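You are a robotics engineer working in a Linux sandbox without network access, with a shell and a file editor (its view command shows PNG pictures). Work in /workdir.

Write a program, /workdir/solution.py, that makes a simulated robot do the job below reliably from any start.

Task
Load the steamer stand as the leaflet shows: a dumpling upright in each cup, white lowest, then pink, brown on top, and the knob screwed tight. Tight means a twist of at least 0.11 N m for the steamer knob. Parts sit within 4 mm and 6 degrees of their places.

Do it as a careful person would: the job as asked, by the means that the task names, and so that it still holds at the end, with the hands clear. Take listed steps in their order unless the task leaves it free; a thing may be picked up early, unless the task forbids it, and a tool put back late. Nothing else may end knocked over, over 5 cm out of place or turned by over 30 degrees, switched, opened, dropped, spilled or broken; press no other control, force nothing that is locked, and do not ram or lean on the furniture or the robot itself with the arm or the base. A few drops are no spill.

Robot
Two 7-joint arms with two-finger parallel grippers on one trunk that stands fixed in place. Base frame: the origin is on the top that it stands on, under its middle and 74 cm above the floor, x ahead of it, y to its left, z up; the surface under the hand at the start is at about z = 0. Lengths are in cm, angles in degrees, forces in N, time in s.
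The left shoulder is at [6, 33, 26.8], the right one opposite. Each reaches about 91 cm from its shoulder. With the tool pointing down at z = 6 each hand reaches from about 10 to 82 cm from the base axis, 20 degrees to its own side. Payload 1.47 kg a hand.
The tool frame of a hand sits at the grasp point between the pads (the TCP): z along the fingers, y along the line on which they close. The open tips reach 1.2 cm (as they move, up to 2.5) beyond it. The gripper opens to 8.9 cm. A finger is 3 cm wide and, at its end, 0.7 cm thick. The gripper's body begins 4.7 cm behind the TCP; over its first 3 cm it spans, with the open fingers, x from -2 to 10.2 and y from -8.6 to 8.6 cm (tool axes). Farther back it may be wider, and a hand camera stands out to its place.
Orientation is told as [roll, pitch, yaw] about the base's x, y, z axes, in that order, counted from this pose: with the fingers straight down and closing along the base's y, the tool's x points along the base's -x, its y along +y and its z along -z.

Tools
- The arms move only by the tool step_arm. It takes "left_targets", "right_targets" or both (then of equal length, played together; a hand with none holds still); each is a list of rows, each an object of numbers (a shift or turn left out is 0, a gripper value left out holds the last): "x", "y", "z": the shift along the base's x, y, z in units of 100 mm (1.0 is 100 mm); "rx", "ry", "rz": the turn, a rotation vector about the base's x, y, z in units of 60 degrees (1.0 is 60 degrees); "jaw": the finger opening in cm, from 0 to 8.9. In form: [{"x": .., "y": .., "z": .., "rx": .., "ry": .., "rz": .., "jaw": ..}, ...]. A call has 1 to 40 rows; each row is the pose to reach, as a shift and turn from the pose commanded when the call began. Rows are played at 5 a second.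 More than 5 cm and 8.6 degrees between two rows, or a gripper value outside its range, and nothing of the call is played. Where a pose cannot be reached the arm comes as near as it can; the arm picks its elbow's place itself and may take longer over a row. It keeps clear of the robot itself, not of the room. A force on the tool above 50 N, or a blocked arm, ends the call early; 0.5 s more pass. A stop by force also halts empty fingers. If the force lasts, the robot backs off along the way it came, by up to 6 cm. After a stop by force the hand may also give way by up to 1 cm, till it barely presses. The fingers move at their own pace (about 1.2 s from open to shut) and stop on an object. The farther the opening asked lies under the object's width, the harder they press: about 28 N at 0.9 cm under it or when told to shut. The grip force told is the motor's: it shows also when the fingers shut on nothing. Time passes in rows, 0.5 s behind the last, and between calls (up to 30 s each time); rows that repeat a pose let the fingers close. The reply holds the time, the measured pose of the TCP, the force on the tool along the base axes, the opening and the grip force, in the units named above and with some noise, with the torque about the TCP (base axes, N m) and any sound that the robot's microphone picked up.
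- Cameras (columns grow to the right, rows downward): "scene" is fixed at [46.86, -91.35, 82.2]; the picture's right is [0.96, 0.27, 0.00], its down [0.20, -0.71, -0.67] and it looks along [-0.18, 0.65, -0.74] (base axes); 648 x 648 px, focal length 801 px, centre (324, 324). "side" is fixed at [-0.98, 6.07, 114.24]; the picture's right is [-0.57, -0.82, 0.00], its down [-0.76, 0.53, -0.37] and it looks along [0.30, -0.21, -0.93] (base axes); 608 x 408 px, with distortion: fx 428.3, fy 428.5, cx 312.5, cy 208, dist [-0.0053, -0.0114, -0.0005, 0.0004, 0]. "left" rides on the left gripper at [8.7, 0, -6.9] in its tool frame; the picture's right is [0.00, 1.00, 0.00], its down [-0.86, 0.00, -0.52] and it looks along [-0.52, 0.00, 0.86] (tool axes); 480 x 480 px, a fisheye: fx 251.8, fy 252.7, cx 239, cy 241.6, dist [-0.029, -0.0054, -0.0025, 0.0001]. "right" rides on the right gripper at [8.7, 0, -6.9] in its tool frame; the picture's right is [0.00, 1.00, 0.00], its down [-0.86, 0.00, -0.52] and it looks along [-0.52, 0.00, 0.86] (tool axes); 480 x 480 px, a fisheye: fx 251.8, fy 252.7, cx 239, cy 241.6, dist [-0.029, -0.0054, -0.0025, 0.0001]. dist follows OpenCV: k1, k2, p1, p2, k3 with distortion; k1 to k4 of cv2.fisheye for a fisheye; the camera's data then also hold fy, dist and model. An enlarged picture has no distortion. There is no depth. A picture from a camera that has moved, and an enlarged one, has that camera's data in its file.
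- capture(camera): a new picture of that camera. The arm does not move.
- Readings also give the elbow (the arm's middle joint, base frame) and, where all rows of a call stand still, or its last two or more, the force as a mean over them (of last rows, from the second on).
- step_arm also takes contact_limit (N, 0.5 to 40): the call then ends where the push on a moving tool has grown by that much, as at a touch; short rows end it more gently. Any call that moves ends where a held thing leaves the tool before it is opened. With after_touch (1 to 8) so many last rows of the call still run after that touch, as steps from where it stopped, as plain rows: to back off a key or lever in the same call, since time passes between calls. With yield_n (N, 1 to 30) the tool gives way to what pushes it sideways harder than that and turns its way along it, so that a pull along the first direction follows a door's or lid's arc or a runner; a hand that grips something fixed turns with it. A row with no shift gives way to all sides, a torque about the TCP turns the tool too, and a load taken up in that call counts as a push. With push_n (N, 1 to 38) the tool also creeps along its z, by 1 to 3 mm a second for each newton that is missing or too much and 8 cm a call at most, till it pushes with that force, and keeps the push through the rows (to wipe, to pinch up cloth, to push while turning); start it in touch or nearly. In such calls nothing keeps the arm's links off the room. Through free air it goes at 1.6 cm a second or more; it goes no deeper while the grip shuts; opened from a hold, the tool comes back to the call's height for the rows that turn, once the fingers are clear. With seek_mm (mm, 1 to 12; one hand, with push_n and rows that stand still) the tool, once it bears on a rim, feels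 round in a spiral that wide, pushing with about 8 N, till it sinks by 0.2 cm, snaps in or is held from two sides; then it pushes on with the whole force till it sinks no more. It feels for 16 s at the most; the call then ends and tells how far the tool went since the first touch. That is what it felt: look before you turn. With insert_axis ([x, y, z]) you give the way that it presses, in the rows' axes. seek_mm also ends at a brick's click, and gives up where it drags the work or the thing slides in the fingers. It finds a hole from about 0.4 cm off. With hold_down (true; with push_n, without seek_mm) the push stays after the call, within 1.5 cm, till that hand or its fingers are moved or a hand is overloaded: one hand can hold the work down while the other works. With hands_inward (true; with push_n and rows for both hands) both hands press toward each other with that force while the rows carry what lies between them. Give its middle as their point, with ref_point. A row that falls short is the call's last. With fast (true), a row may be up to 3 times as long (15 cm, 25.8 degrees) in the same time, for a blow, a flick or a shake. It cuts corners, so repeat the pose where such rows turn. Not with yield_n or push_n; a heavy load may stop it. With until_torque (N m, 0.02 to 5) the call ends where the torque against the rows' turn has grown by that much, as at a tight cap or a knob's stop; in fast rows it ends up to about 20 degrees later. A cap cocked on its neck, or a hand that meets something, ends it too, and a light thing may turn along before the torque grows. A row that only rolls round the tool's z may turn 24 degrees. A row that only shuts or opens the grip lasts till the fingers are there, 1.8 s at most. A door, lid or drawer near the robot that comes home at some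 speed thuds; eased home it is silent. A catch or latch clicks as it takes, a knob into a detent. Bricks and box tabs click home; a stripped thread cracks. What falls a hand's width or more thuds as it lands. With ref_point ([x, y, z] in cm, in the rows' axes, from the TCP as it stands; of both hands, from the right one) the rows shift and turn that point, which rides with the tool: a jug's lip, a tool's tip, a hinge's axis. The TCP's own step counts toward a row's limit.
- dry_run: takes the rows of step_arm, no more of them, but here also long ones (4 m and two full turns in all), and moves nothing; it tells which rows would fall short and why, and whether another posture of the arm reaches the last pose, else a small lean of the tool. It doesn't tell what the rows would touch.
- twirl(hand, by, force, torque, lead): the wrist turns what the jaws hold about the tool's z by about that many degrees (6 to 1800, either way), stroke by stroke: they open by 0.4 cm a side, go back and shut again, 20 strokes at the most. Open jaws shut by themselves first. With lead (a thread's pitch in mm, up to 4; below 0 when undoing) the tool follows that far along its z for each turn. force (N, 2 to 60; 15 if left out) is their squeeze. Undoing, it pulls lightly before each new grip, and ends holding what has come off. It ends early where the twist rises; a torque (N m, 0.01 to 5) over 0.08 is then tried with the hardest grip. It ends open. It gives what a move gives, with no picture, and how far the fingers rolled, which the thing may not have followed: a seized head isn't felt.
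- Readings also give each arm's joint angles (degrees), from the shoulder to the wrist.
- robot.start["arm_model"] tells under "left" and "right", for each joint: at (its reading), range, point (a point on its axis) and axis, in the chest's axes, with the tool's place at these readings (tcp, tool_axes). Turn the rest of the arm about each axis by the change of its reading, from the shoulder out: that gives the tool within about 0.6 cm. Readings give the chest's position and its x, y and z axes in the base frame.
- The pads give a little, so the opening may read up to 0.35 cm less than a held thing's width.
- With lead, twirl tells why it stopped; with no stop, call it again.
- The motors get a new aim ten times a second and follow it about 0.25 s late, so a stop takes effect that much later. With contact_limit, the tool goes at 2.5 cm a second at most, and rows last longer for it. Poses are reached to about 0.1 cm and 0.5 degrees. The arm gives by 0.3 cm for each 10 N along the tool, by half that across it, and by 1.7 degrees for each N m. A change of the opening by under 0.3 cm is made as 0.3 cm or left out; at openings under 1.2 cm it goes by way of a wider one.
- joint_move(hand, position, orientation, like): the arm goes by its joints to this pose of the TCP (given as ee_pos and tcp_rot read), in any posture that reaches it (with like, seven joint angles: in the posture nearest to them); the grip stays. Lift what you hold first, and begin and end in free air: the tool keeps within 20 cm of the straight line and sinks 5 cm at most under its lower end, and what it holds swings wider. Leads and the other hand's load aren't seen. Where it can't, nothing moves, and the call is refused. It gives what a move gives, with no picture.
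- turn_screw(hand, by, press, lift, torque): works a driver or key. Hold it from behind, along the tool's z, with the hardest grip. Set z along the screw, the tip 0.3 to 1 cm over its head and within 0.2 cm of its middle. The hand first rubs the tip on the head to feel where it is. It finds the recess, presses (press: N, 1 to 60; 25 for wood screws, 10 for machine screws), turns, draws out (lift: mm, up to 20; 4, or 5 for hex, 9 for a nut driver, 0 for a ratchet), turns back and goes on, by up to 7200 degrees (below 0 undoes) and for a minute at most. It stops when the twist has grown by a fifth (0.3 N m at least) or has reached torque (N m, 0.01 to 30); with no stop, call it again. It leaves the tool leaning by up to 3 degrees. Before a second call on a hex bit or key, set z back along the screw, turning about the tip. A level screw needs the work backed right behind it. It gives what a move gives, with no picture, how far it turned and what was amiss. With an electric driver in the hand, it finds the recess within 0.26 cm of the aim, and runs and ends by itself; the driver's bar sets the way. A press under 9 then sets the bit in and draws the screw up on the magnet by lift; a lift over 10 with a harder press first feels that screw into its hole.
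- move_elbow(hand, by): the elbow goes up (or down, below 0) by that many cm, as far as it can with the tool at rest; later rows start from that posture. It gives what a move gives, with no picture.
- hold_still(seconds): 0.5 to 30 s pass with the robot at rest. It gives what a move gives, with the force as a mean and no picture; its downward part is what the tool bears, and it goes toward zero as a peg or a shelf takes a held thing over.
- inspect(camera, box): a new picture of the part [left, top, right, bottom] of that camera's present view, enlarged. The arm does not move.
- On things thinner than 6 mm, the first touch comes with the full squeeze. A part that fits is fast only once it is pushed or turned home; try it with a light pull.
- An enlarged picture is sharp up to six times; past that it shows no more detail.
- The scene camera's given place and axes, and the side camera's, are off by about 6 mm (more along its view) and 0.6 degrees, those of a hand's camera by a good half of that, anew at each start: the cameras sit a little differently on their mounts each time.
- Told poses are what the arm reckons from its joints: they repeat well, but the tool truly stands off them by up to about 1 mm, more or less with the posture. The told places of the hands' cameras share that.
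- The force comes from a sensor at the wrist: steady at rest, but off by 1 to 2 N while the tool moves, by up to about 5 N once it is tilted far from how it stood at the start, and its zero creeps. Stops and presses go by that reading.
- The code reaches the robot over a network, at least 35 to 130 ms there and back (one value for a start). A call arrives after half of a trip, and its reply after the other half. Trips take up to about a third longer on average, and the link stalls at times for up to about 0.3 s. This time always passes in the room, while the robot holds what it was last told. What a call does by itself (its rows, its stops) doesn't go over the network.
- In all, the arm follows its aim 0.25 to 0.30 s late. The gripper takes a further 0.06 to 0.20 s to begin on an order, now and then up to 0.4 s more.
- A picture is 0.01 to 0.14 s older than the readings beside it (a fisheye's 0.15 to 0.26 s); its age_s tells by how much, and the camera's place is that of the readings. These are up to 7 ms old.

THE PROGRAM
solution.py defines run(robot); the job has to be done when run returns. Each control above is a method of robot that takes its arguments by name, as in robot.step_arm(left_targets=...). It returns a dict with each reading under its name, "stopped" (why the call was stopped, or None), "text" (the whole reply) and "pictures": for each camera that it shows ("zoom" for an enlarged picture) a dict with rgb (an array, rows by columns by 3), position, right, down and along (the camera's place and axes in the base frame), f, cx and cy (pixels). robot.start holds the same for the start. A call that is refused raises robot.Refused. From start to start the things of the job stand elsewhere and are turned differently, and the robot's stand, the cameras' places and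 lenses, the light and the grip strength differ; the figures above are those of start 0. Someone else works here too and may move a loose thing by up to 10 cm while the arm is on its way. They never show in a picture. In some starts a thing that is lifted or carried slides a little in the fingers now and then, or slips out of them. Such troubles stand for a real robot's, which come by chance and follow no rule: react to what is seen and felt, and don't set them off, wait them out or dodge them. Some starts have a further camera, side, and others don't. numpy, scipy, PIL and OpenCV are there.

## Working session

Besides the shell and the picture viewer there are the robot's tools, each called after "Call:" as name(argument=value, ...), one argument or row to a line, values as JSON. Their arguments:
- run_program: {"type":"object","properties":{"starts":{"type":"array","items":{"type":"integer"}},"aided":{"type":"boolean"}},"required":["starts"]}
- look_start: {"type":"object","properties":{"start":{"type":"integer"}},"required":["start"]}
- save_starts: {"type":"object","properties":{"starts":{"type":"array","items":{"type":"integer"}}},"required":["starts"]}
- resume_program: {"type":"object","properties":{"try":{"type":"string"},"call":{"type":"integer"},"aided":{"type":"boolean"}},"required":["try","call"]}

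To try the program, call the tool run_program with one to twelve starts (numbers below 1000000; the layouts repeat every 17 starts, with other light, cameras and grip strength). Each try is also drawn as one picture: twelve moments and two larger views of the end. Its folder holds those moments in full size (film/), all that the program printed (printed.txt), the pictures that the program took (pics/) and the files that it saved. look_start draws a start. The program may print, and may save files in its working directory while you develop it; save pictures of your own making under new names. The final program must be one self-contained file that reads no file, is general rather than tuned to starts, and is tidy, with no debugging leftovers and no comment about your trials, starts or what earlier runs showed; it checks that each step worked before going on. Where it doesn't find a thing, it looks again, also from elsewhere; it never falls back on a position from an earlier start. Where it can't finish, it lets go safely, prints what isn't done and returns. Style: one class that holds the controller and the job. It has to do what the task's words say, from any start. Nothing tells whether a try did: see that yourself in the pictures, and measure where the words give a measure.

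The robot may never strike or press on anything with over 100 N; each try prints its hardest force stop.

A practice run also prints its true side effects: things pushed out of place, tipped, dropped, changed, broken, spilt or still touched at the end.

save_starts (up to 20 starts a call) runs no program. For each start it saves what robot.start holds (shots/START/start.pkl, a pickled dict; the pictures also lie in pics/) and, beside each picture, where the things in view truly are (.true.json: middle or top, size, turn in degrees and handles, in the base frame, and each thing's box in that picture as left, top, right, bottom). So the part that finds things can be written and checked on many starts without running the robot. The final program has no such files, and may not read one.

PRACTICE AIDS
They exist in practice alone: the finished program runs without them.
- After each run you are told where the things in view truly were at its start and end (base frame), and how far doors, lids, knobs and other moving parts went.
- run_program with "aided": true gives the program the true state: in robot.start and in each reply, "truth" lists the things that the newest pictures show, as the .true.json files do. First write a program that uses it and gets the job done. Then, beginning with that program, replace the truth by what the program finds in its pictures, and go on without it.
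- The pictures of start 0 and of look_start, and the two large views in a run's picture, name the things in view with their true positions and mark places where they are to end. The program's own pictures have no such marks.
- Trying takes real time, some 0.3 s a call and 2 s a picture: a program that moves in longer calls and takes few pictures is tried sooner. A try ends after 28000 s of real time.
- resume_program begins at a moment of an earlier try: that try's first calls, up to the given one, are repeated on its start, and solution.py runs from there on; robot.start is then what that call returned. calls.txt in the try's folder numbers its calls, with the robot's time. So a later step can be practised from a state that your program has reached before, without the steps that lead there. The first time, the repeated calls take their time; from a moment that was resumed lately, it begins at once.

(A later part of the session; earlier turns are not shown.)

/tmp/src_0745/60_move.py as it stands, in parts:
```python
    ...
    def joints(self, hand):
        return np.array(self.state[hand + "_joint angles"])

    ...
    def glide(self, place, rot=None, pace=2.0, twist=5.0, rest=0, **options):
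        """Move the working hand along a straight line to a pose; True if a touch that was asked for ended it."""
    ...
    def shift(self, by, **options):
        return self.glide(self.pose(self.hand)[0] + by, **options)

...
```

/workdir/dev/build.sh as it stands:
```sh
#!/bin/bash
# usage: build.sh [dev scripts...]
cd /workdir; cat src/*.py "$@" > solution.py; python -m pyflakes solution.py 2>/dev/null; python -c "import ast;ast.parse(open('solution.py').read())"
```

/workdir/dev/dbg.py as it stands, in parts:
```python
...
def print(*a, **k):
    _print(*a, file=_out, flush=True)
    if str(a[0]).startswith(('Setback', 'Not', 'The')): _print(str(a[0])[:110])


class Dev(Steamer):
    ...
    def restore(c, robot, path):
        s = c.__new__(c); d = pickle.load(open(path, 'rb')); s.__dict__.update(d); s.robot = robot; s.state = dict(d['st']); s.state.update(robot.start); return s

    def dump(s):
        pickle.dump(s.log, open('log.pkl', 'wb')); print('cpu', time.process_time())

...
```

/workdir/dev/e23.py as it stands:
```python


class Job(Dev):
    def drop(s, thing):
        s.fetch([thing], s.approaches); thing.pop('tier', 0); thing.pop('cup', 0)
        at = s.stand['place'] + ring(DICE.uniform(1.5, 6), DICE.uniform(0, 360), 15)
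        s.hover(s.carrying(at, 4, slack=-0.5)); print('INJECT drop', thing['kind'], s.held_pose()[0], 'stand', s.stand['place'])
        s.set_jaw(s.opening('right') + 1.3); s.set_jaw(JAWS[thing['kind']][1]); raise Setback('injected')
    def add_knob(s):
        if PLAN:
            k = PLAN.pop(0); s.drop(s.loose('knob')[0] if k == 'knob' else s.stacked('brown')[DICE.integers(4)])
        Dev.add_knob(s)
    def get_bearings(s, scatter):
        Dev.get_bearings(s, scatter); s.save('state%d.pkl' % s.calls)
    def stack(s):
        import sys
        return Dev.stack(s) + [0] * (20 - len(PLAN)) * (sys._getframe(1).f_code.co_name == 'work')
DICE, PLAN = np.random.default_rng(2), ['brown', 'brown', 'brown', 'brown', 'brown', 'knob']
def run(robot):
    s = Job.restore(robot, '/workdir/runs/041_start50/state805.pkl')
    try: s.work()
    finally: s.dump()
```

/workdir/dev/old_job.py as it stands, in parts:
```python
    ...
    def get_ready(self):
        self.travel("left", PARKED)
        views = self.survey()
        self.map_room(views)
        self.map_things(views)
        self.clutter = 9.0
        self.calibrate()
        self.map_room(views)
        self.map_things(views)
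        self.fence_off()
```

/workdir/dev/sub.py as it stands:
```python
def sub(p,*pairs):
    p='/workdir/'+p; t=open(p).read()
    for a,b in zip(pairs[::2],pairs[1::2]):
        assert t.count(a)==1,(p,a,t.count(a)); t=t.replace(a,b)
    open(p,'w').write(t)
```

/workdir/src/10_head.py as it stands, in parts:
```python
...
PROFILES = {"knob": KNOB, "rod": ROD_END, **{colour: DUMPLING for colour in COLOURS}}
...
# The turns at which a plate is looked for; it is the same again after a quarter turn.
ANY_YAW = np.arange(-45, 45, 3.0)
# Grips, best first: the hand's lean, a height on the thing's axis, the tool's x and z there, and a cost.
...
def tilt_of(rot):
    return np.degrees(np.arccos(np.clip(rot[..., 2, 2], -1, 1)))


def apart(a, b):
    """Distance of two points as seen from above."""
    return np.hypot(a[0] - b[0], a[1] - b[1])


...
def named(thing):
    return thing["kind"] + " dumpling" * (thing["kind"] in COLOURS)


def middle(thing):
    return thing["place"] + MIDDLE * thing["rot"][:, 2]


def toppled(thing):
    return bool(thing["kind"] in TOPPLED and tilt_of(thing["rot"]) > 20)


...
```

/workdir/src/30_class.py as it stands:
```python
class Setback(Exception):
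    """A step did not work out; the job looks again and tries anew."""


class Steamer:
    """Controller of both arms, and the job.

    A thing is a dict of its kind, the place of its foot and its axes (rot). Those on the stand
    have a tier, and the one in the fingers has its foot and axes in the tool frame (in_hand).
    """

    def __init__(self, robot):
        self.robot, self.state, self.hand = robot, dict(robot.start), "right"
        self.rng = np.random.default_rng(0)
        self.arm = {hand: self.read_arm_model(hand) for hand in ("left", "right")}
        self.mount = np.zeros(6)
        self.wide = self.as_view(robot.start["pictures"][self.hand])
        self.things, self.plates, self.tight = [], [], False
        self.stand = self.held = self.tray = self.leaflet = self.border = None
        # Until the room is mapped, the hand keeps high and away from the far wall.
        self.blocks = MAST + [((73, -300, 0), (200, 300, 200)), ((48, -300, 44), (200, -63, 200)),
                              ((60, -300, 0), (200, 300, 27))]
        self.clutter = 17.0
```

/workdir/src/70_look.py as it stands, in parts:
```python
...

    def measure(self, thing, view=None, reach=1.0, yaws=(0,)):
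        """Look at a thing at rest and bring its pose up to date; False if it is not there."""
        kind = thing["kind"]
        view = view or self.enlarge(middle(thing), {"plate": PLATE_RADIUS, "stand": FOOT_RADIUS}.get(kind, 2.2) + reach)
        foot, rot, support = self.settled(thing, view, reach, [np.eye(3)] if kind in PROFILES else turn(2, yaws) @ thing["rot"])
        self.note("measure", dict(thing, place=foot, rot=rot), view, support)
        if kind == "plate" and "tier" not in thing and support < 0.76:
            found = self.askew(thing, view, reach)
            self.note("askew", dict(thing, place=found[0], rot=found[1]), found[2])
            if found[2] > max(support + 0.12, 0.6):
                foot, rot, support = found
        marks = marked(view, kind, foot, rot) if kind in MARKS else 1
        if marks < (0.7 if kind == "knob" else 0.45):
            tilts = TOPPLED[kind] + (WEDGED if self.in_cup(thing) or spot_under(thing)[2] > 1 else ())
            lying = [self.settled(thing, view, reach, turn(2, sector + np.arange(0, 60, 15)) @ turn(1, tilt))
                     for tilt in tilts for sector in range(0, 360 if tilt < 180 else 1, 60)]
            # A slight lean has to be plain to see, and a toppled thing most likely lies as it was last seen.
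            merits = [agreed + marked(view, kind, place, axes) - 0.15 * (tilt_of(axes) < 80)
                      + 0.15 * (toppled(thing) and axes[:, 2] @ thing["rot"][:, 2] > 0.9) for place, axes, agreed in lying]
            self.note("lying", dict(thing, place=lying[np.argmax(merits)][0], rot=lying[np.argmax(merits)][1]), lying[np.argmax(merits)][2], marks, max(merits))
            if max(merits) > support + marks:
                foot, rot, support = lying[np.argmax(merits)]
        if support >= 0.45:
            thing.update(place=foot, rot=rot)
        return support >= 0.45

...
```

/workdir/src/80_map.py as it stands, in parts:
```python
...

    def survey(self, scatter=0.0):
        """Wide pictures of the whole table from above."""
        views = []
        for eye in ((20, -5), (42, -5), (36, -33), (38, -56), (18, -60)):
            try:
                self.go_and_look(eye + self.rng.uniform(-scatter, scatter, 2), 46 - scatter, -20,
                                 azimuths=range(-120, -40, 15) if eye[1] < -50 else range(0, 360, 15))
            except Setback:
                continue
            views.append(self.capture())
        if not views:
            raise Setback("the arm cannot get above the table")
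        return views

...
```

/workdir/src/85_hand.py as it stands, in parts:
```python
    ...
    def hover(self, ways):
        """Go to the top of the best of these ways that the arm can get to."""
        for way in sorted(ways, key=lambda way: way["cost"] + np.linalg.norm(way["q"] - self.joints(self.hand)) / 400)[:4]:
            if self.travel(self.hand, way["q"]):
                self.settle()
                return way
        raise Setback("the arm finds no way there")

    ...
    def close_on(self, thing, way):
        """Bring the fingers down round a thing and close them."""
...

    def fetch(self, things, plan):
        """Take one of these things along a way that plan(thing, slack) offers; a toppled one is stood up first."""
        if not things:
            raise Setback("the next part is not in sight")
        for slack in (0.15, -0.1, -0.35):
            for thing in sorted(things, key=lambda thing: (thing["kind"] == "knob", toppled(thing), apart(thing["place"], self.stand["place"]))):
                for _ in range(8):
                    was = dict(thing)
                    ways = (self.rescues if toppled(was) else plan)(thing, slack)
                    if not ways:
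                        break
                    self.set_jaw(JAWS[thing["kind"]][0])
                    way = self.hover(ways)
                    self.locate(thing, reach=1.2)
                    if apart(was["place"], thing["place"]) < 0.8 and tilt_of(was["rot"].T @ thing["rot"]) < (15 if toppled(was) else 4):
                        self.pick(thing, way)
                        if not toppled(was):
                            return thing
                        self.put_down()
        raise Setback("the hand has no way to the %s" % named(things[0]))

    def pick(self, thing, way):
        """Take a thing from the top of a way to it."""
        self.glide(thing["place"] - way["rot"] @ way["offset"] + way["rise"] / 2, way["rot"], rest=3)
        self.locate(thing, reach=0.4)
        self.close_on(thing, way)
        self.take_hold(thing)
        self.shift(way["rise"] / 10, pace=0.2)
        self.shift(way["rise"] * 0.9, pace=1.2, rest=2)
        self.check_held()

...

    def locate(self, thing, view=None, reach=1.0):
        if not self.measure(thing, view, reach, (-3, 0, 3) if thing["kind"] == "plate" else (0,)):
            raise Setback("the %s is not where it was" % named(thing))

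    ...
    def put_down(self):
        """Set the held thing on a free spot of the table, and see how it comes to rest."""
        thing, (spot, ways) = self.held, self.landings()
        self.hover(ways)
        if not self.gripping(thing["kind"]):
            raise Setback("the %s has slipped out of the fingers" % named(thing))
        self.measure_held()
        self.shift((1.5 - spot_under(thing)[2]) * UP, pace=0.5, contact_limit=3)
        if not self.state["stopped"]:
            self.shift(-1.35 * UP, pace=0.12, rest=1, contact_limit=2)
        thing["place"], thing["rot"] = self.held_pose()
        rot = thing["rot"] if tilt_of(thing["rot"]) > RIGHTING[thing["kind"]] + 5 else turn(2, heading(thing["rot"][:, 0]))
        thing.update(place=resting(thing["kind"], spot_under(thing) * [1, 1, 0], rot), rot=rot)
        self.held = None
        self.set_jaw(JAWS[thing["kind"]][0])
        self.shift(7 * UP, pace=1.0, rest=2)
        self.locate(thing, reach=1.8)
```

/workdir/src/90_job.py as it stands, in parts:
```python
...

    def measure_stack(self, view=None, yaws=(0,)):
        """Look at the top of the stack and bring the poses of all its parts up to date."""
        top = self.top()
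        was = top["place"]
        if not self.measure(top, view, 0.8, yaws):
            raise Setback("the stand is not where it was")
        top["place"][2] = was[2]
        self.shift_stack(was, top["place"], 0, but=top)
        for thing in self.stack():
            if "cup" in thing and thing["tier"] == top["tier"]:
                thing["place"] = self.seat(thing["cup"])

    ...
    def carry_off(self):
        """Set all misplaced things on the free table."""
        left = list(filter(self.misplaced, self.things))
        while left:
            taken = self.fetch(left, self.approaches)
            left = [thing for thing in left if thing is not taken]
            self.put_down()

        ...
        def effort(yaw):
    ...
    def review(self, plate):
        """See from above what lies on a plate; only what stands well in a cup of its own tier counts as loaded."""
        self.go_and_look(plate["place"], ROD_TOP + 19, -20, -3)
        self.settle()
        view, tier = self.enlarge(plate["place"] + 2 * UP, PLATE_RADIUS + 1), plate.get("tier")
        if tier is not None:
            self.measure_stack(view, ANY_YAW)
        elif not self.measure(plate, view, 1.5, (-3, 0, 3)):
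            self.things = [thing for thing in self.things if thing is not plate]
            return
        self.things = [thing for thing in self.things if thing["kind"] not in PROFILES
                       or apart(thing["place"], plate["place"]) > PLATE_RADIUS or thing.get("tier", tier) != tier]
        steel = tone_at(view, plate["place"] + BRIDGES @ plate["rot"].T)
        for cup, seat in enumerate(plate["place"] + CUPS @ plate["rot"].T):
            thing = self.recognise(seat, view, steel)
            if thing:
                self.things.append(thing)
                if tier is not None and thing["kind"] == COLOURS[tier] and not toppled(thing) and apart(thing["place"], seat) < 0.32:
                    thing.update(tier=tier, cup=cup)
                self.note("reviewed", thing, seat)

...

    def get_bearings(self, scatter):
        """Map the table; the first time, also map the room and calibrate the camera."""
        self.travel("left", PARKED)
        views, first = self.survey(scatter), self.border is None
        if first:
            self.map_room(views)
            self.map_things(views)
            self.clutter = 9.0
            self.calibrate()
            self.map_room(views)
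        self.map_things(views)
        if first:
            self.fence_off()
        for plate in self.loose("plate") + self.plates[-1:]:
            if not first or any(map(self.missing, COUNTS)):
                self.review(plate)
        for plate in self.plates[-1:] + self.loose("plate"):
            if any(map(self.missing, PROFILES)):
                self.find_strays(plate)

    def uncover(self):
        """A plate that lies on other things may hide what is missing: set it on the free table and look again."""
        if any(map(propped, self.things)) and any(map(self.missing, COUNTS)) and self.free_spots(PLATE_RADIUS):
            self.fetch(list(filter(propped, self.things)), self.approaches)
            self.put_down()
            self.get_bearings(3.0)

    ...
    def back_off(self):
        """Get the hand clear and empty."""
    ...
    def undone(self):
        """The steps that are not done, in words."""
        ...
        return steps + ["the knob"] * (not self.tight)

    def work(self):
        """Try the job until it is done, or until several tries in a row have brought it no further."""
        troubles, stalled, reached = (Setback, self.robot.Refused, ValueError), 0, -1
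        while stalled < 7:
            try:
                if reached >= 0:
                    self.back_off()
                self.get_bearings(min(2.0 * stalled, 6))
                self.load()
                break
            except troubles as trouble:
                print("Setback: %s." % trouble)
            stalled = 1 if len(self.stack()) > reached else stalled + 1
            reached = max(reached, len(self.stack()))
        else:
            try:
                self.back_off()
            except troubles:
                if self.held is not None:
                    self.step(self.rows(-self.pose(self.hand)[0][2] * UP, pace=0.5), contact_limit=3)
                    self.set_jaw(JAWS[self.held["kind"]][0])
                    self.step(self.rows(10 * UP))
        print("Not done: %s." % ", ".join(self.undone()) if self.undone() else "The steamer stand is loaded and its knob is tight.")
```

```bash
cd /workdir; python - <<'E'
exec(open('dev/sub.py').read())
sub('src/10_head.py','ANY_YAW = np.arange(-45, 45, 3.0)','NEAR_YAW, ANY_YAW = np.arange(-9, 10, 3.0), np.arange(-45, 45, 3.0)')
sub('src/70_look.py','def measure(self, thing, view=None, reach=1.0, yaws=(0,)):','def measure(self, thing, view=None, reach=1.0, yaws=NEAR_YAW):',
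'if marks < (0.7 if kind == "knob" else 0.45):','if toppled(thing) or marks < (0.7 if kind == "knob" else 0.45):')
sub('src/90_job.py','def measure_stack(self, view=None, yaws=(0,)):','def measure_stack(self, view=None, yaws=NEAR_YAW):','self.measure(plate, view, 1.5, (-3, 0, 3))','self.measure(plate, view, 1.5)')
t=open('src/85_hand.py').read()
a=t.index('                    self.locate(thing, reach=1.2)'); b=t.index('        self.close_on(thing, way)\n        self.take_hold')
t=t[:a]+'''                    if not self.lies_as(thing, was, 1.2):
                        continue
                    self.glide(thing["place"] - way["rot"] @ way["offset"] + way["rise"] / 2, way["rot"], rest=3)
                    if not self.lies_as(thing, was, 0.4):
                        self.shift(way["rise"] / 2)
                        continue
                    self.pick(thing, way)
                    if not toppled(was):
                        return thing
                    self.put_down()
        raise Setback("the hand has no way to the %s" % named(things[0]))

    def lies_as(self, thing, was, reach):
        """Look at a thing again; True if it lies much as it was thought to."""
        self.locate(thing, reach)
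        leeway = 15 if thing["kind"] in PROFILES else 4
        return apart(middle(was), middle(thing)) < 0.8 and tilt_of(was["rot"].T @ thing["rot"]) < leeway

    def pick(self, thing, way):
        """Take a thing along a way to it, and lift it."""
'''+t[b:]
open('src/85_hand.py','w').write(t)
sub('src/85_hand.py','''    def locate(self, thing, view=None, reach=1.0):
        if not self.measure(thing, view, reach, (-3, 0, 3) if thing["kind"] == "plate" else (0,)):''','''    def locate(self, thing, reach):
        if not self.measure(thing, reach=reach):''','self.locate(thing, reach=1.8)','self.locate(thing, 1.8)',
'''        for way in sorted(ways, key=lambda way: way["cost"] + np.linalg.norm(way["q"] - self.joints(self.hand)) / 400)[:4]:
''','''        def effort(way):
            return way["cost"] + np.linalg.norm(way["q"] - self.joints(self.hand)) / 400 + self.rng.uniform(0, whim)

        whim = max(self.scatter() - 2, 0)
        for way in sorted(ways, key=effort)[:4]:
''')
sub('src/30_class.py','self.things, self.plates, self.tight = [], [], False','''self.things, self.plates, self.tight = [], [], False
        # The most parts that the stack has had, and how many tries in a row have not added to that.
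        self.reached, self.stalled = -1, 0''')
sub('src/80_map.py','''    def survey(self, scatter=0.0):
        """Wide pictures of the whole table from above."""
        views = []''','''    def scatter(self):
        """How much to vary looks and grips, so that a try that failed is not simply repeated."""
        return min(2.0 * self.stalled, 6) * (len(self.stack()) <= self.reached)

    def survey(self):
        """Wide pictures of the whole table from above."""
        views, scatter = [], self.scatter()''')
t=open('src/90_job.py').read().replace('self.get_bearings(3.0)','self.get_bearings()'); open('src/90_job.py','w').write(t)
sub('src/90_job.py','def get_bearings(self, scatter):','def get_bearings(self):','self.survey(scatter)','self.survey()',
'''        troubles, stalled, reached = (Setback, self.robot.Refused, ValueError), 0, -1
        while stalled < 7:
            try:
                if reached >= 0:
                    self.back_off()
                self.get_bearings(min(2.0 * stalled, 6))''','''        troubles = Setback, self.robot.Refused, ValueError
        while self.stalled < 7:
            try:
                if self.stalled:
                    self.back_off()
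                self.get_bearings()''','''            stalled = 1 if len(self.stack()) > reached else stalled + 1
            reached = max(reached, len(self.stack()))''','''            self.stalled = 1 if len(self.stack()) > self.reached else self.stalled + 1
            self.reached = max(self.reached, len(self.stack()))''',
'''            taken = self.fetch(left, self.approaches)
            left = [thing for thing in left if thing is not taken]
''','''            taken = self.fetch(left, self.approaches, stand_up=False)
            left = [thing for thing in left if thing is not taken]
''')
sub('src/85_hand.py','def fetch(self, things, plan):','def fetch(self, things, plan, stand_up=True):','                    if not toppled(was):\n                        return thing','                    if not (stand_up and toppled(was)):\n                        return thing')
E
sed -i 's/def get_bearings(s, scatter)/def get_bearings(s)/; s/Dev.get_bearings(s, scatter)/Dev.get_bearings(s)/' dev/e8.py dev/e19.py dev/e23.py dev/e18.py; grep -n "get_bearings\|survey(\|locate" dev/fake.py
sed -i "s#s = Job.restore(robot, .*#s = Job.restore(robot, '/workdir/runs/044_start50/state1400.pkl'); s.reached, s.stalled = -1, 0#; s/^DICE, PLAN = .*/DICE, PLAN = np.random.default_rng(3), ['brown', 'brown', 'brown', 'brown', 'knob']/" dev/e23.py; dev/build.sh dev/dbg.py dev/e23.py; sed -n 1399,1401p runs/044_start50/calls.txt; wc -l runs/044_start50/calls.txt; sed -n 130,150p /tmp/l.txt | cut -c1-150
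```

```text
1399 1924.1 s hold_still
1400 1924.2 s inspect
1401 1929.8 s step_arm
1560 runs/044_start50/calls.txt
INJECT drop brown [ 25.47 -37.31  19.  ] stand [ 26.98 -36.17   0.  ]
Setback: injected.
1587.1 c1164 map      #97 16 counter -79.89999999999982 leaflet [ 54.8 -55. ] st(27,-36) kn(26,-16)
1591.8 c1167 measure  #98 plate [ 26.97 -36.17  10.37] sup 0.89 est-true [-0.03  0.03 -0.03] tilt 0/0 dyaw -0
1591.8 c1167 measure  #99 brown [ 30.79 -33.66  10.66] sup 0.86 est-true [-0.01  0.04 -0.04] tilt 0/0
1591.8 c1167 measure  #100 brown [ 22.8  -38.8   10.66] sup 0.80 est-true [-0.    0.   -0.04] tilt 0/0
1591.8 c1167 measure  #101 brown [ 29.57 -40.17  10.66] sup 0.72 est-true [-0.03  0.03 -0.04] tilt 0/0
1612.4 c1179 strays   #102 4
1612.4 c1179 measure  #103 brown [ 30.73 -33.64  11.2 ] sup 0.86 est-true [-0.07  0.06  0.5 ] tilt 0/0
1612.4 c1179 measure  #104 brown [ 29.48 -40.02  11.2 ] sup 0.69 est-true [-0.12  0.18  0.5 ] tilt 0/0
1612.4 c1179 measure  #105 brown [ 22.86 -38.7   11.2 ] sup 0.77 est-true [0.06 0.1  0.5 ] tilt 0/0
1612.4 c1179 measure  #106 brown [ 26.78 -38.83  12.8 ] sup 0.64 est-true [-0.22  0.47  0.7 ] tilt 0/64
1612.4 c1179 lying    LYING tilt 45 head -50 sup 0.75 upmarks -0.19 merit 1.36 est-true [0.05 0.14 0.84] tilt 45/64
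1612.4 c1179 measure  #107 brown [ 26.21 -38.15  13.  ] sup 0.84 est-true [0.02 0.   0.06] tilt 61/64
SAVED state1179.pkl t 1612.4 call 1179
1629.3 c1184 measure  #108 brown [ 29.55 -40.14  10.66] sup 0.82 est-true [-0.05  0.06 -0.04] tilt 0/0
1631.1 c1186 measure  #109 brown [ 29.53 -40.14  10.66] sup 0.69 est-true [-0.07  0.06 -0.04] tilt 0/0
1636.7 c1189 gripped  brown w 2.79 g 7.3 F [-0.7, -0.7, -0.7] T [0.13, -0.1, -0.03]
1640.3 c1192 held     #110 brown [ 29.59 -40.12  17.62] sup 0.75 est-true [-0.04 -0.01  0.02] tilt 1/1
1643.6 c1195 held     #111 brown [ 43.5  -23.49   7.28] sup 0.95 est-true [ 0.01  0.01 -0.02] tilt 0/2
1654.8 c1201 measure  #112 brown [ 43.44 -23.44   0.  ] sup 0.85 est-true [-0.06 -0.04  0.  ] tilt 0/0
```

Call:
resume_program(
  try="044_start50",
  call=1400,
  aided=true,
)

```text
start 50: the program ran to its end; ended at 3456 s after 1076 calls; force stops 0; side effects: none; picture: runs/045_start50/film.png
truly, at the start (base frame, cm): steamer stand middle [27.5, -36.4, 8.1], turned -88.0 degrees; steamer plate middle [11.4, -16.6, 2.3], turned 10.0 degrees; white dumpling middle [16.4, -31.6, 1.6], turned 34.0 degrees; white dumpling middle [48.5, -61.9, 2.0], turned -59.0 degrees; white dumpling middle [9.0, -61.4, 1.6], turned -89.0 degrees; white dumpling middle [33.1, -62.7, 2.0], turned 177.0 degrees; steamer plate middle [43.6, -2.3, 2.3], turned -82.0 degrees; pink dumpling middle [17.9, -64.3, 1.6], turned 112.0 degrees; pink dumpling middle [30.4, -55.9, 2.0], turned 164.0 degrees; pink dumpling middle [36.1, -47.2, 1.6], turned -125.0 degrees; pink dumpling middle [31.5, -75.8, 1.6], turned -3.0 degrees; steamer plate middle [45.5, -22.2, 2.3], turned -50.0 degrees; brown dumpling middle [16.0, -45.3, 1.6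], turned 177.0 degrees; brown dumpling middle [66.3, -59.8, 1.6], turned 46.0 degrees; brown dumpling middle [9.8, -44.3, 1.6], turned -141.0 degrees; brown dumpling middle [60.1, -69.4, 1.6], turned -63.0 degrees
truly, at the end (base frame, cm): steamer stand middle [27.4, -35.9, 8.1], turned -95.0 degrees; steamer plate middle [27.4, -36.0, 8.1], turned 28.0 degrees; white dumpling middle [29.7, -40.1, 3.1], turned 64.0 degrees; white dumpling middle [23.5, -38.2, 3.1], turned -42.0 degrees; white dumpling middle [25.3, -31.8, 3.1], turned 13.0 degrees; white dumpling middle [31.5, -33.7, 3.1], turned -145.0 degrees; steamer plate middle [27.5, -35.9, 12.7], turned -66.0 degrees; pink dumpling middle [23.3, -38.0, 7.7], turned 78.0 degrees; pink dumpling middle [25.3, -31.9, 7.7], turned -76.0 degrees; pink dumpling middle [31.6, -33.8, 7.7], turned -77.0 degrees; pink dumpling middle [29.7, -40.0, 7.7], turned -70.0 degrees; steamer plate middle [27.4, -36.0, 3.5], turned -151.0 degrees; brown dumpling middle [31.7, -34.2, 12.3], turned 28.0 degrees; brown dumpling middle [25.6, -31.6, 12.3], turned 154.0 degrees; brown dumpling middle [29.4, -40.0, 12.3], turned 35.0 degrees; brown dumpling middle [23.2, -38.0, 12.3], turned -180.0 degrees
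Setback: injected.
Setback: injected.
Setback: injected.
Setback: injected.
Setback: a brown dumpling does not stand in its cup.
Setback: injected.
Setback: the fingers met something on their way to the brown dumpling.
The steamer stand is loaded and its knob is tight.
```

```bash
cd /workdir; grep -v "reviewed\|tint" runs/045_start50/log.txt > /tmp/l.txt; grep -B10 "does not stand" /tmp/l.txt | cut -c1-150; grep -B9 "fingers met" /tmp/l.txt | cut -c1-170; cat > dev/e24.py <<'E'


class Job(Dev):
    def fill(s, colour):
        if colour == 'pink': raise SystemError
        Dev.fill(s, colour)
def run(robot):
    s = Job.restore(robot, '/workdir/runs/041_start49/state542.pkl'); s.reached, s.stalled = -1, 0
    try: s.work()
    except SystemError: print('The undone', s.undone())
    finally: s.dump()
E
dev/build.sh dev/dbg.py dev/e24.py
```

```text
2602.2 c1863 lying    no tilt 132 head 32 sup 0.64 upmarks 0.20 merit 0.79 est-true [0.48 0.33 0.04] tilt 132/118
2608.4 c1866 gripped  brown w 2.79 g 7.1 F [-1.0, -0.8, -0.2] T [0.08, -0.13, 0.02]
2612.1 c1869 held     #134 brown [ 14.27 -12.1    7.13] sup 0.68 est-true [ 0.27 -0.3   0.33] tilt 0/118
2615.8 c1872 measure  #135 plate [ 27.01 -36.21  10.4 ] sup 0.84 est-true [ 0.01 -0.01  0.  ] tilt 0/0 dyaw -0
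2617.5 c1874 held     #136 brown [ 24.51 -32.17  14.66] sup 0.61 est-true [-0.18 -0.28  0.36] tilt 0/118
2617.5 c1875 measure  #137 plate [ 27.02 -36.2   10.42] sup 0.86 est-true [ 0.02 -0.    0.02] tilt 0/0 dyaw -0
2620.7 c1877 lowered  brown [ 24.56 -32.2   10.66] [ 24.44 -32.18  11.12] w 2.79 g 7.9 F [-1.4, -0.5, -0.4] T [0.08, -0.21, -0.04]
2625.6 c1882 measure  #138 plate [ 27.04 -36.16  10.4 ] sup 0.85 est-true [0.04 0.04 0.  ] tilt 0/0 dyaw -1
2625.6 c1882 measure  #139 brown [ 24.41 -32.21  10.66] sup 0.79 est-true [-0.19 -0.11  0.16] tilt 0/118
2625.6 c1882 lying    LYING tilt 68 head -30 sup 0.85 upmarks -0.01 merit 0.89 est-true [ 0.57 -0.43  0.4 ] tilt 68/118
Setback: a brown dumpling does not stand in its cup.
2926.7 c2075 measure  #192 brown [ 23.89 -38.41  10.7 ] sup 0.51 est-true [ 0.99  0.39 -0.  ] tilt 0/0
2926.7 c2075 lying    LYING tilt 28 head -112 sup 0.80 upmarks -0.10 merit 0.93 est-true [ 0.96 -0.09  0.41] tilt 28/0
2933.2 c2079 measure  #193 brown [ 23.96 -38.84  10.77] sup 0.67 est-true [ 1.06 -0.04  0.07] tilt 0/0
2933.2 c2079 lying    LYING tilt 35 head -138 sup 0.66 upmarks -0.12 merit 1.24 est-true [0.81 0.7  0.45] tilt 35/0
2940.2 c2083 measure  #194 brown [ 23.87 -38.98  10.8 ] sup 0.72 est-true [ 0.97 -0.18  0.1 ] tilt 0/0
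2940.2 c2083 lying    LYING tilt 37 head -146 sup 0.70 upmarks -0.03 merit 1.17 est-true [0.83 0.64 0.38] tilt 37/0
2944.9 c2085 measure  #195 brown [ 23.46 -38.39  10.72] sup 0.66 est-true [0.56 0.41 0.02] tilt 0/0
2944.9 c2085 lying    LYING tilt 32 head -115 sup 0.67 upmarks 0.25 merit 1.28 est-true [0.49 1.11 0.4 ] tilt 32/0
2950.1 c2086   STOP step_arm stopped in row 5 (right hand): the force on the tool changed by as much as was asked; the comma [23.58, -37.92, 16.53] w 4.59 g 0.6
Setback: the fingers met something on their way to the brown dumpling.
```

Call:
resume_program(
  try="041_start49",
  call=542,
  aided=true,
)

```text
start 49: the program ran to its end; ended at 980 s after 157 calls; force stops 0; side effects: none; picture: runs/046_start49/film.png
truly, at the start (base frame, cm): steamer stand middle [24.1, -12.2, 8.1], turned -45.0 degrees; steamer plate middle [27.3, 7.7, 2.3], turned -90.0 degrees; white dumpling middle [31.9, -30.3, 1.6], turned -29.0 degrees; white dumpling middle [35.6, -36.8, 1.6], turned 141.0 degrees; white dumpling middle [57.0, -64.6, 1.6], turned 147.0 degrees; white dumpling middle [25.7, -58.4, 2.0], turned 13.0 degrees; steamer plate middle [46.3, 6.0, 2.3], turned -93.0 degrees; pink dumpling middle [7.5, -45.3, 1.6], turned 137.0 degrees; pink dumpling middle [43.0, -34.8, 1.6], turned -137.0 degrees; pink dumpling middle [25.5, -30.0, 1.6], turned -29.0 degrees; pink dumpling middle [47.4, -28.7, 1.6], turned -166.0 degrees; steamer plate middle [45.5, -12.2, 2.3], turned -50.0 degrees; brown dumpling middle [37.1, -51.7, 2.0], turned -100.0 degrees; brown dumpling middle [27.6, -51.9, 2.0], turned 11.0 degrees; brown dumpling middle [27.9, -66.2, 1.6], turned 93.0 degrees; brown dumpling middle [41.2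, -44.9, 2.0], turned -56.0 degrees
truly, at the end (base frame, cm): steamer stand middle [24.1, -12.4, 8.1], turned -45.0 degrees; steamer plate middle [24.0, -12.4, 3.5], turned 1.0 degrees; white dumpling middle [24.1, -7.8, 3.1], turned -32.0 degrees; white dumpling middle [28.5, -12.2, 3.1], turned 0.0 degrees; white dumpling middle [24.2, -17.1, 3.1], turned 75.0 degrees; white dumpling middle [19.2, -12.5, 3.1], turned 104.0 degrees; steamer plate middle [46.3, 6.0, 2.3], turned -93.0 degrees; pink dumpling middle [7.5, -45.3, 1.6], turned 137.0 degrees; pink dumpling middle [43.0, -34.8, 1.6], turned -137.0 degrees; pink dumpling middle [25.5, -30.0, 1.6], turned -29.0 degrees; pink dumpling middle [47.4, -28.7, 1.6], turned -166.0 degrees; steamer plate middle [24.1, -12.4, 8.1], turned -89.0 degrees; brown dumpling middle [37.1, -51.7, 2.0], turned -100.0 degrees; brown dumpling middle [27.6, -51.9, 2.0], turned 11.0 degrees; brown dumpling middle [27.9, -66.2, 1.6], turned 93.0 degrees; brown dumpling middle [41.2, -44.9, 2.0], turned -56.0 degrees
Setback: the white dumpling is not where it was.
The undone
```

```bash
cd /workdir; grep -v "reviewed\|tint" runs/046_start49/log.txt | cut -c1-140 | head -64
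```

```text
 742.5 c553 map      #0 16 counter -69.69999999999969 leaflet [ 54.6 -45.2] st(24,-12) pl(46,6) pl(34,-13) br(28,-52) br(37,-52) br(41,-45) 
 751.0 c557 measure  #1 plate [46.35  5.9  -0.03] sup 0.98 est-true [ 0.05 -0.1  -0.03] tilt 0/0 dyaw 0
 751.0 c557 measure  #2 white [42.58  5.79  0.23] sup 0.53 est-true [13.98 17.99 -1.17] tilt 0/2
 751.0 c557 lying    LYING tilt 36 head -124 sup 0.57 upmarks -0.03 merit 0.81 est-true [13.82 17.73 -0.83] tilt 36/2
 758.6 c560 measure  #3 plate [ 33.63 -13.3    0.87] sup 0.38 est-true [-0.43  0.08 -0.73] tilt 3/21 dyaw -0
 758.6 c560 askew    [ 33.28 -13.45   1.74] sup 0.89 est-true [-0.02 -0.09 -0.01] tilt 21/21 dyaw 4
 762.3 c563 measure  #4 plate [ 24.06 -12.39   1.22] sup 0.94 est-true [-0.04  0.01  0.02] tilt 0/2 dyaw -0
 762.3 c563 measure  #5 white [24.16 -7.82  1.46] sup 0.84 est-true [-0.04 -0.02 -0.04] tilt 0/2
 762.3 c563 lying    no tilt 56 head -137 sup 0.84 upmarks 0.37 merit 0.94 est-true [-0.33 -0.3   0.34] tilt 56/2
 762.3 c563 measure  #6 white [ 19.27 -12.47   1.46] sup 0.89 est-true [-0.03  0.03 -0.24] tilt 0/2
 762.3 c563 measure  #7 white [ 24.25 -17.11   1.46] sup 0.86 est-true [-0.05 -0.01 -0.04] tilt 0/2
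 772.4 c568 measure  #8 white [41.74  6.57  0.21] sup 0.41 est-true [17.54 14.37 -1.29] tilt 0/2
 772.4 c568 lying    LYING tilt 35 head -50 sup 0.40 upmarks -0.00 merit 0.53 est-true [18.34 14.45 -0.92] tilt 35/2
Setback: the white dumpling is not where it was.
 790.8 c583 map      #9 15 counter -69.69999999999969 leaflet [ 54.6 -45.2] st(24,-12) pl(46,6) pl(34,-13) br(28,-52) br(37,-52) br(41,-45) 
 798.8 c587 measure  #10 plate [46.36  5.89 -0.02] sup 0.98 est-true [ 0.06 -0.11 -0.02] tilt 0/0 dyaw 0
 802.8 c590 measure  #11 plate [ 33.48 -13.77   0.  ] sup 0.38 est-true [-0.62 -0.27 -1.6 ] tilt 0/21 dyaw 6
 802.8 c590 askew    [ 33.28 -13.44   1.69] sup 0.89 est-true [-0.02 -0.07 -0.06] tilt 21/21 dyaw 4
 806.5 c593 measure  #12 plate [ 24.07 -12.41   1.2 ] sup 0.94 est-true [-0.03 -0.01 -0.  ] tilt 0/2 dyaw -0
 806.5 c593 measure  #13 white [24.17 -7.85  1.46] sup 0.82 est-true [-0.03 -0.05 -0.04] tilt 0/2
 806.5 c593 lying    no tilt 136 head 3 sup 0.87 upmarks 0.41 merit 0.87 est-true [ 0.25 -0.09 -0.15] tilt 136/2
 806.5 c593 measure  #14 white [ 19.27 -12.49   1.46] sup 0.89 est-true [-0.03  0.01 -0.24] tilt 0/2
 806.5 c593 measure  #15 white [ 24.26 -17.13   1.46] sup 0.87 est-true [-0.04 -0.03 -0.04] tilt 0/2
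 825.8 c605 strays   #16 4
 825.8 c605 measure  #17 white [24.15 -7.91  2.  ] sup 0.83 est-true [-0.05 -0.11  0.5 ] tilt 0/2
 825.8 c605 lying    no tilt 138 head 147 sup 0.87 upmarks 0.41 merit 0.87 est-true [-0.34 -0.02  0.31] tilt 138/2
 825.8 c605 measure  #18 white [ 19.28 -12.52   2.  ] sup 0.90 est-true [-0.02 -0.02  0.3 ] tilt 0/2
 825.8 c605 measure  #19 white [ 24.24 -17.08   2.  ] sup 0.85 est-true [-0.06  0.02  0.5 ] tilt 0/2
 825.8 c605 measure  #20 white [ 24.09 -13.28   2.8 ] sup 0.40 est-true [-0.21  3.82  1.3 ] tilt 0/2
 825.8 c605 lying    LYING tilt 75 head -41 sup 0.50 upmarks 0.03 merit 0.87 est-true [0.   3.65 1.57] tilt 75/2
 825.8 c605 measure  #21 white [ 23.32 -12.26   3.86] sup 0.29 est-true [0.11 3.73 1.11] tilt 77/2
 825.8 c605 measure  #22 white [27.91 -6.53  2.  ] sup 0.17 est-true [3.71 1.27 0.5 ] tilt 0/2
 825.8 c605 lying    LYING tilt 79 head 4 sup 0.56 upmarks 0.16 merit 0.90 est-true [3.15 0.23 0.76] tilt 79/2
 825.8 c605 measure  #23 white [25.67 -7.77  4.16] sup 0.24 est-true [3.05 0.13 1.33] tilt 80/2
 857.1 c617 strays   #24 4
 857.1 c617 measure  #25 white [45.99  5.33  1.18] sup 0.30 est-true [17.39 17.53 -0.22] tilt 0/2
 857.1 c617 lying    LYING tilt 79 head -126 sup 0.36 upmarks -0.17 merit 0.54 est-true [17.15 17.49  0.01] tilt 79/2
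 880.0 c629 strays   #26 4
 889.8 c634 measure  #27 plate [ 33.31 -13.41   1.73] sup 0.87 est-true [ 0.01 -0.04 -0.02] tilt 21/21 dyaw 4
 891.8 c636 measure  #28 plate [ 33.34 -13.39   1.73] sup 0.83 est-true [ 0.04 -0.03 -0.01] tilt 21/21 dyaw 4
 896.8 c639 gripped  plate w 1.63 g 25.9 F [1.3, 1.2, 1.3] T [-0.18, 0.04, 0.06]
 900.8 c642 held     #29 plate [ 37.75 -13.87   8.7 ] sup 0.71 est-true [ 0.05 -0.01 -0.05] tilt 21/21 dyaw 4
 903.4 c645 held     #30 plate [ 43.47 -17.54   7.17] sup 0.69 est-true [-0.03 -0.04 -0.03] tilt 0/0 dyaw 0
 914.1 c651 measure  #31 plate [ 43.48 -17.6   -0.01] sup 0.87 est-true [ 0.08 -0.   -0.01] tilt 0/0 dyaw -0
 925.4 c662 map      #32 16 counter -69.69999999999969 leaflet [ 54.6 -45.2] st(24,-13) pl(46,6) pl(43,-18) br(37,-52) br(28,-52) pi(43,-35)
 931.9 c666 measure  #33 plate [46.37  5.9  -0.03] sup 0.98 est-true [ 0.07 -0.1  -0.03] tilt 0/0 dyaw 0
 935.7 c669 measure  #34 plate [ 43.49 -17.65  -0.03] sup 0.98 est-true [ 0.09 -0.05 -0.03] tilt 0/0 dyaw -0
 939.1 c672 measure  #35 plate [ 24.03 -12.4    1.17] sup 0.96 est-true [ 0.03  0.   -0.03] tilt 0/0 dyaw -0
 939.1 c672 measure  #36 white [24.14 -7.83  1.46] sup 0.85 est-true [ 0.04 -0.03 -0.04] tilt 0/0
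 939.1 c672 measure  #37 white [ 19.24 -12.49   1.46] sup 0.90 est-true [ 0.04  0.01 -0.04] tilt 0/0
 939.1 c672 measure  #38 white [ 24.23 -17.1    1.46] sup 0.88 est-true [ 0.03 -0.   -0.04] tilt 0/0
 939.1 c672 measure  #39 white [ 28.59 -12.23   1.46] sup 0.86 est-true [-0.01 -0.03 -0.04] tilt 0/0
 942.6 c675 measure  #40 plate [ 24.03 -12.4    1.19] sup 0.96 est-true [ 0.03 -0.   -0.01] tilt 0/0 dyaw -0
 942.6 c675 measure  #41 white [24.15 -7.84  1.46] sup 0.86 est-true [ 0.05 -0.04 -0.04] tilt 0/0
 942.6 c675 lying    no tilt 55 head -137 sup 0.86 upmarks 0.44 merit 0.91 est-true [-0.26 -0.33  0.34] tilt 55/0
 942.6 c675 measure  #42 white [ 19.24 -12.48   1.46] sup 0.89 est-true [ 0.04  0.02 -0.04] tilt 0/0
 942.6 c675 measure  #43 white [ 24.22 -17.11   1.46] sup 0.86 est-true [ 0.02 -0.01 -0.04] tilt 0/0
 942.6 c675 measure  #44 white [ 28.57 -12.24   1.46] sup 0.84 est-true [-0.03 -0.04 -0.04] tilt 0/0
 951.6 c679 measure  #45 plate [ 43.44 -17.59  -0.01] sup 0.85 est-true [ 0.04  0.01 -0.01] tilt 0/0 dyaw 0
 953.5 c681 measure  #46 plate [ 43.46 -17.6   -0.01] sup 0.77 est-true [ 0.06  0.   -0.01] tilt 0/0 dyaw -0
 958.0 c684 gripped  plate w 1.8 g 25.8 F [0.0, 0.4, 0.1] T [-0.04, 0.01, -0.06]
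 961.6 c687 held     #47 plate [ 43.39 -17.61   7.  ] sup 0.67 est-true [-0.02  0.   -0.  ] tilt 0/0 dyaw -0
 965.7 c691 held     #48 plate [ 24.06 -12.38  17.2 ] sup 0.66 est-true [ 0.06  0.03 -0.  ] tilt 0/0 dyaw -0
 965.7 c691 measure  #49 plate [ 24.07 -12.33   1.18] sup 0.87 est-true [ 0.07  0.07 -0.02] tilt 0/0 dyaw -0
```

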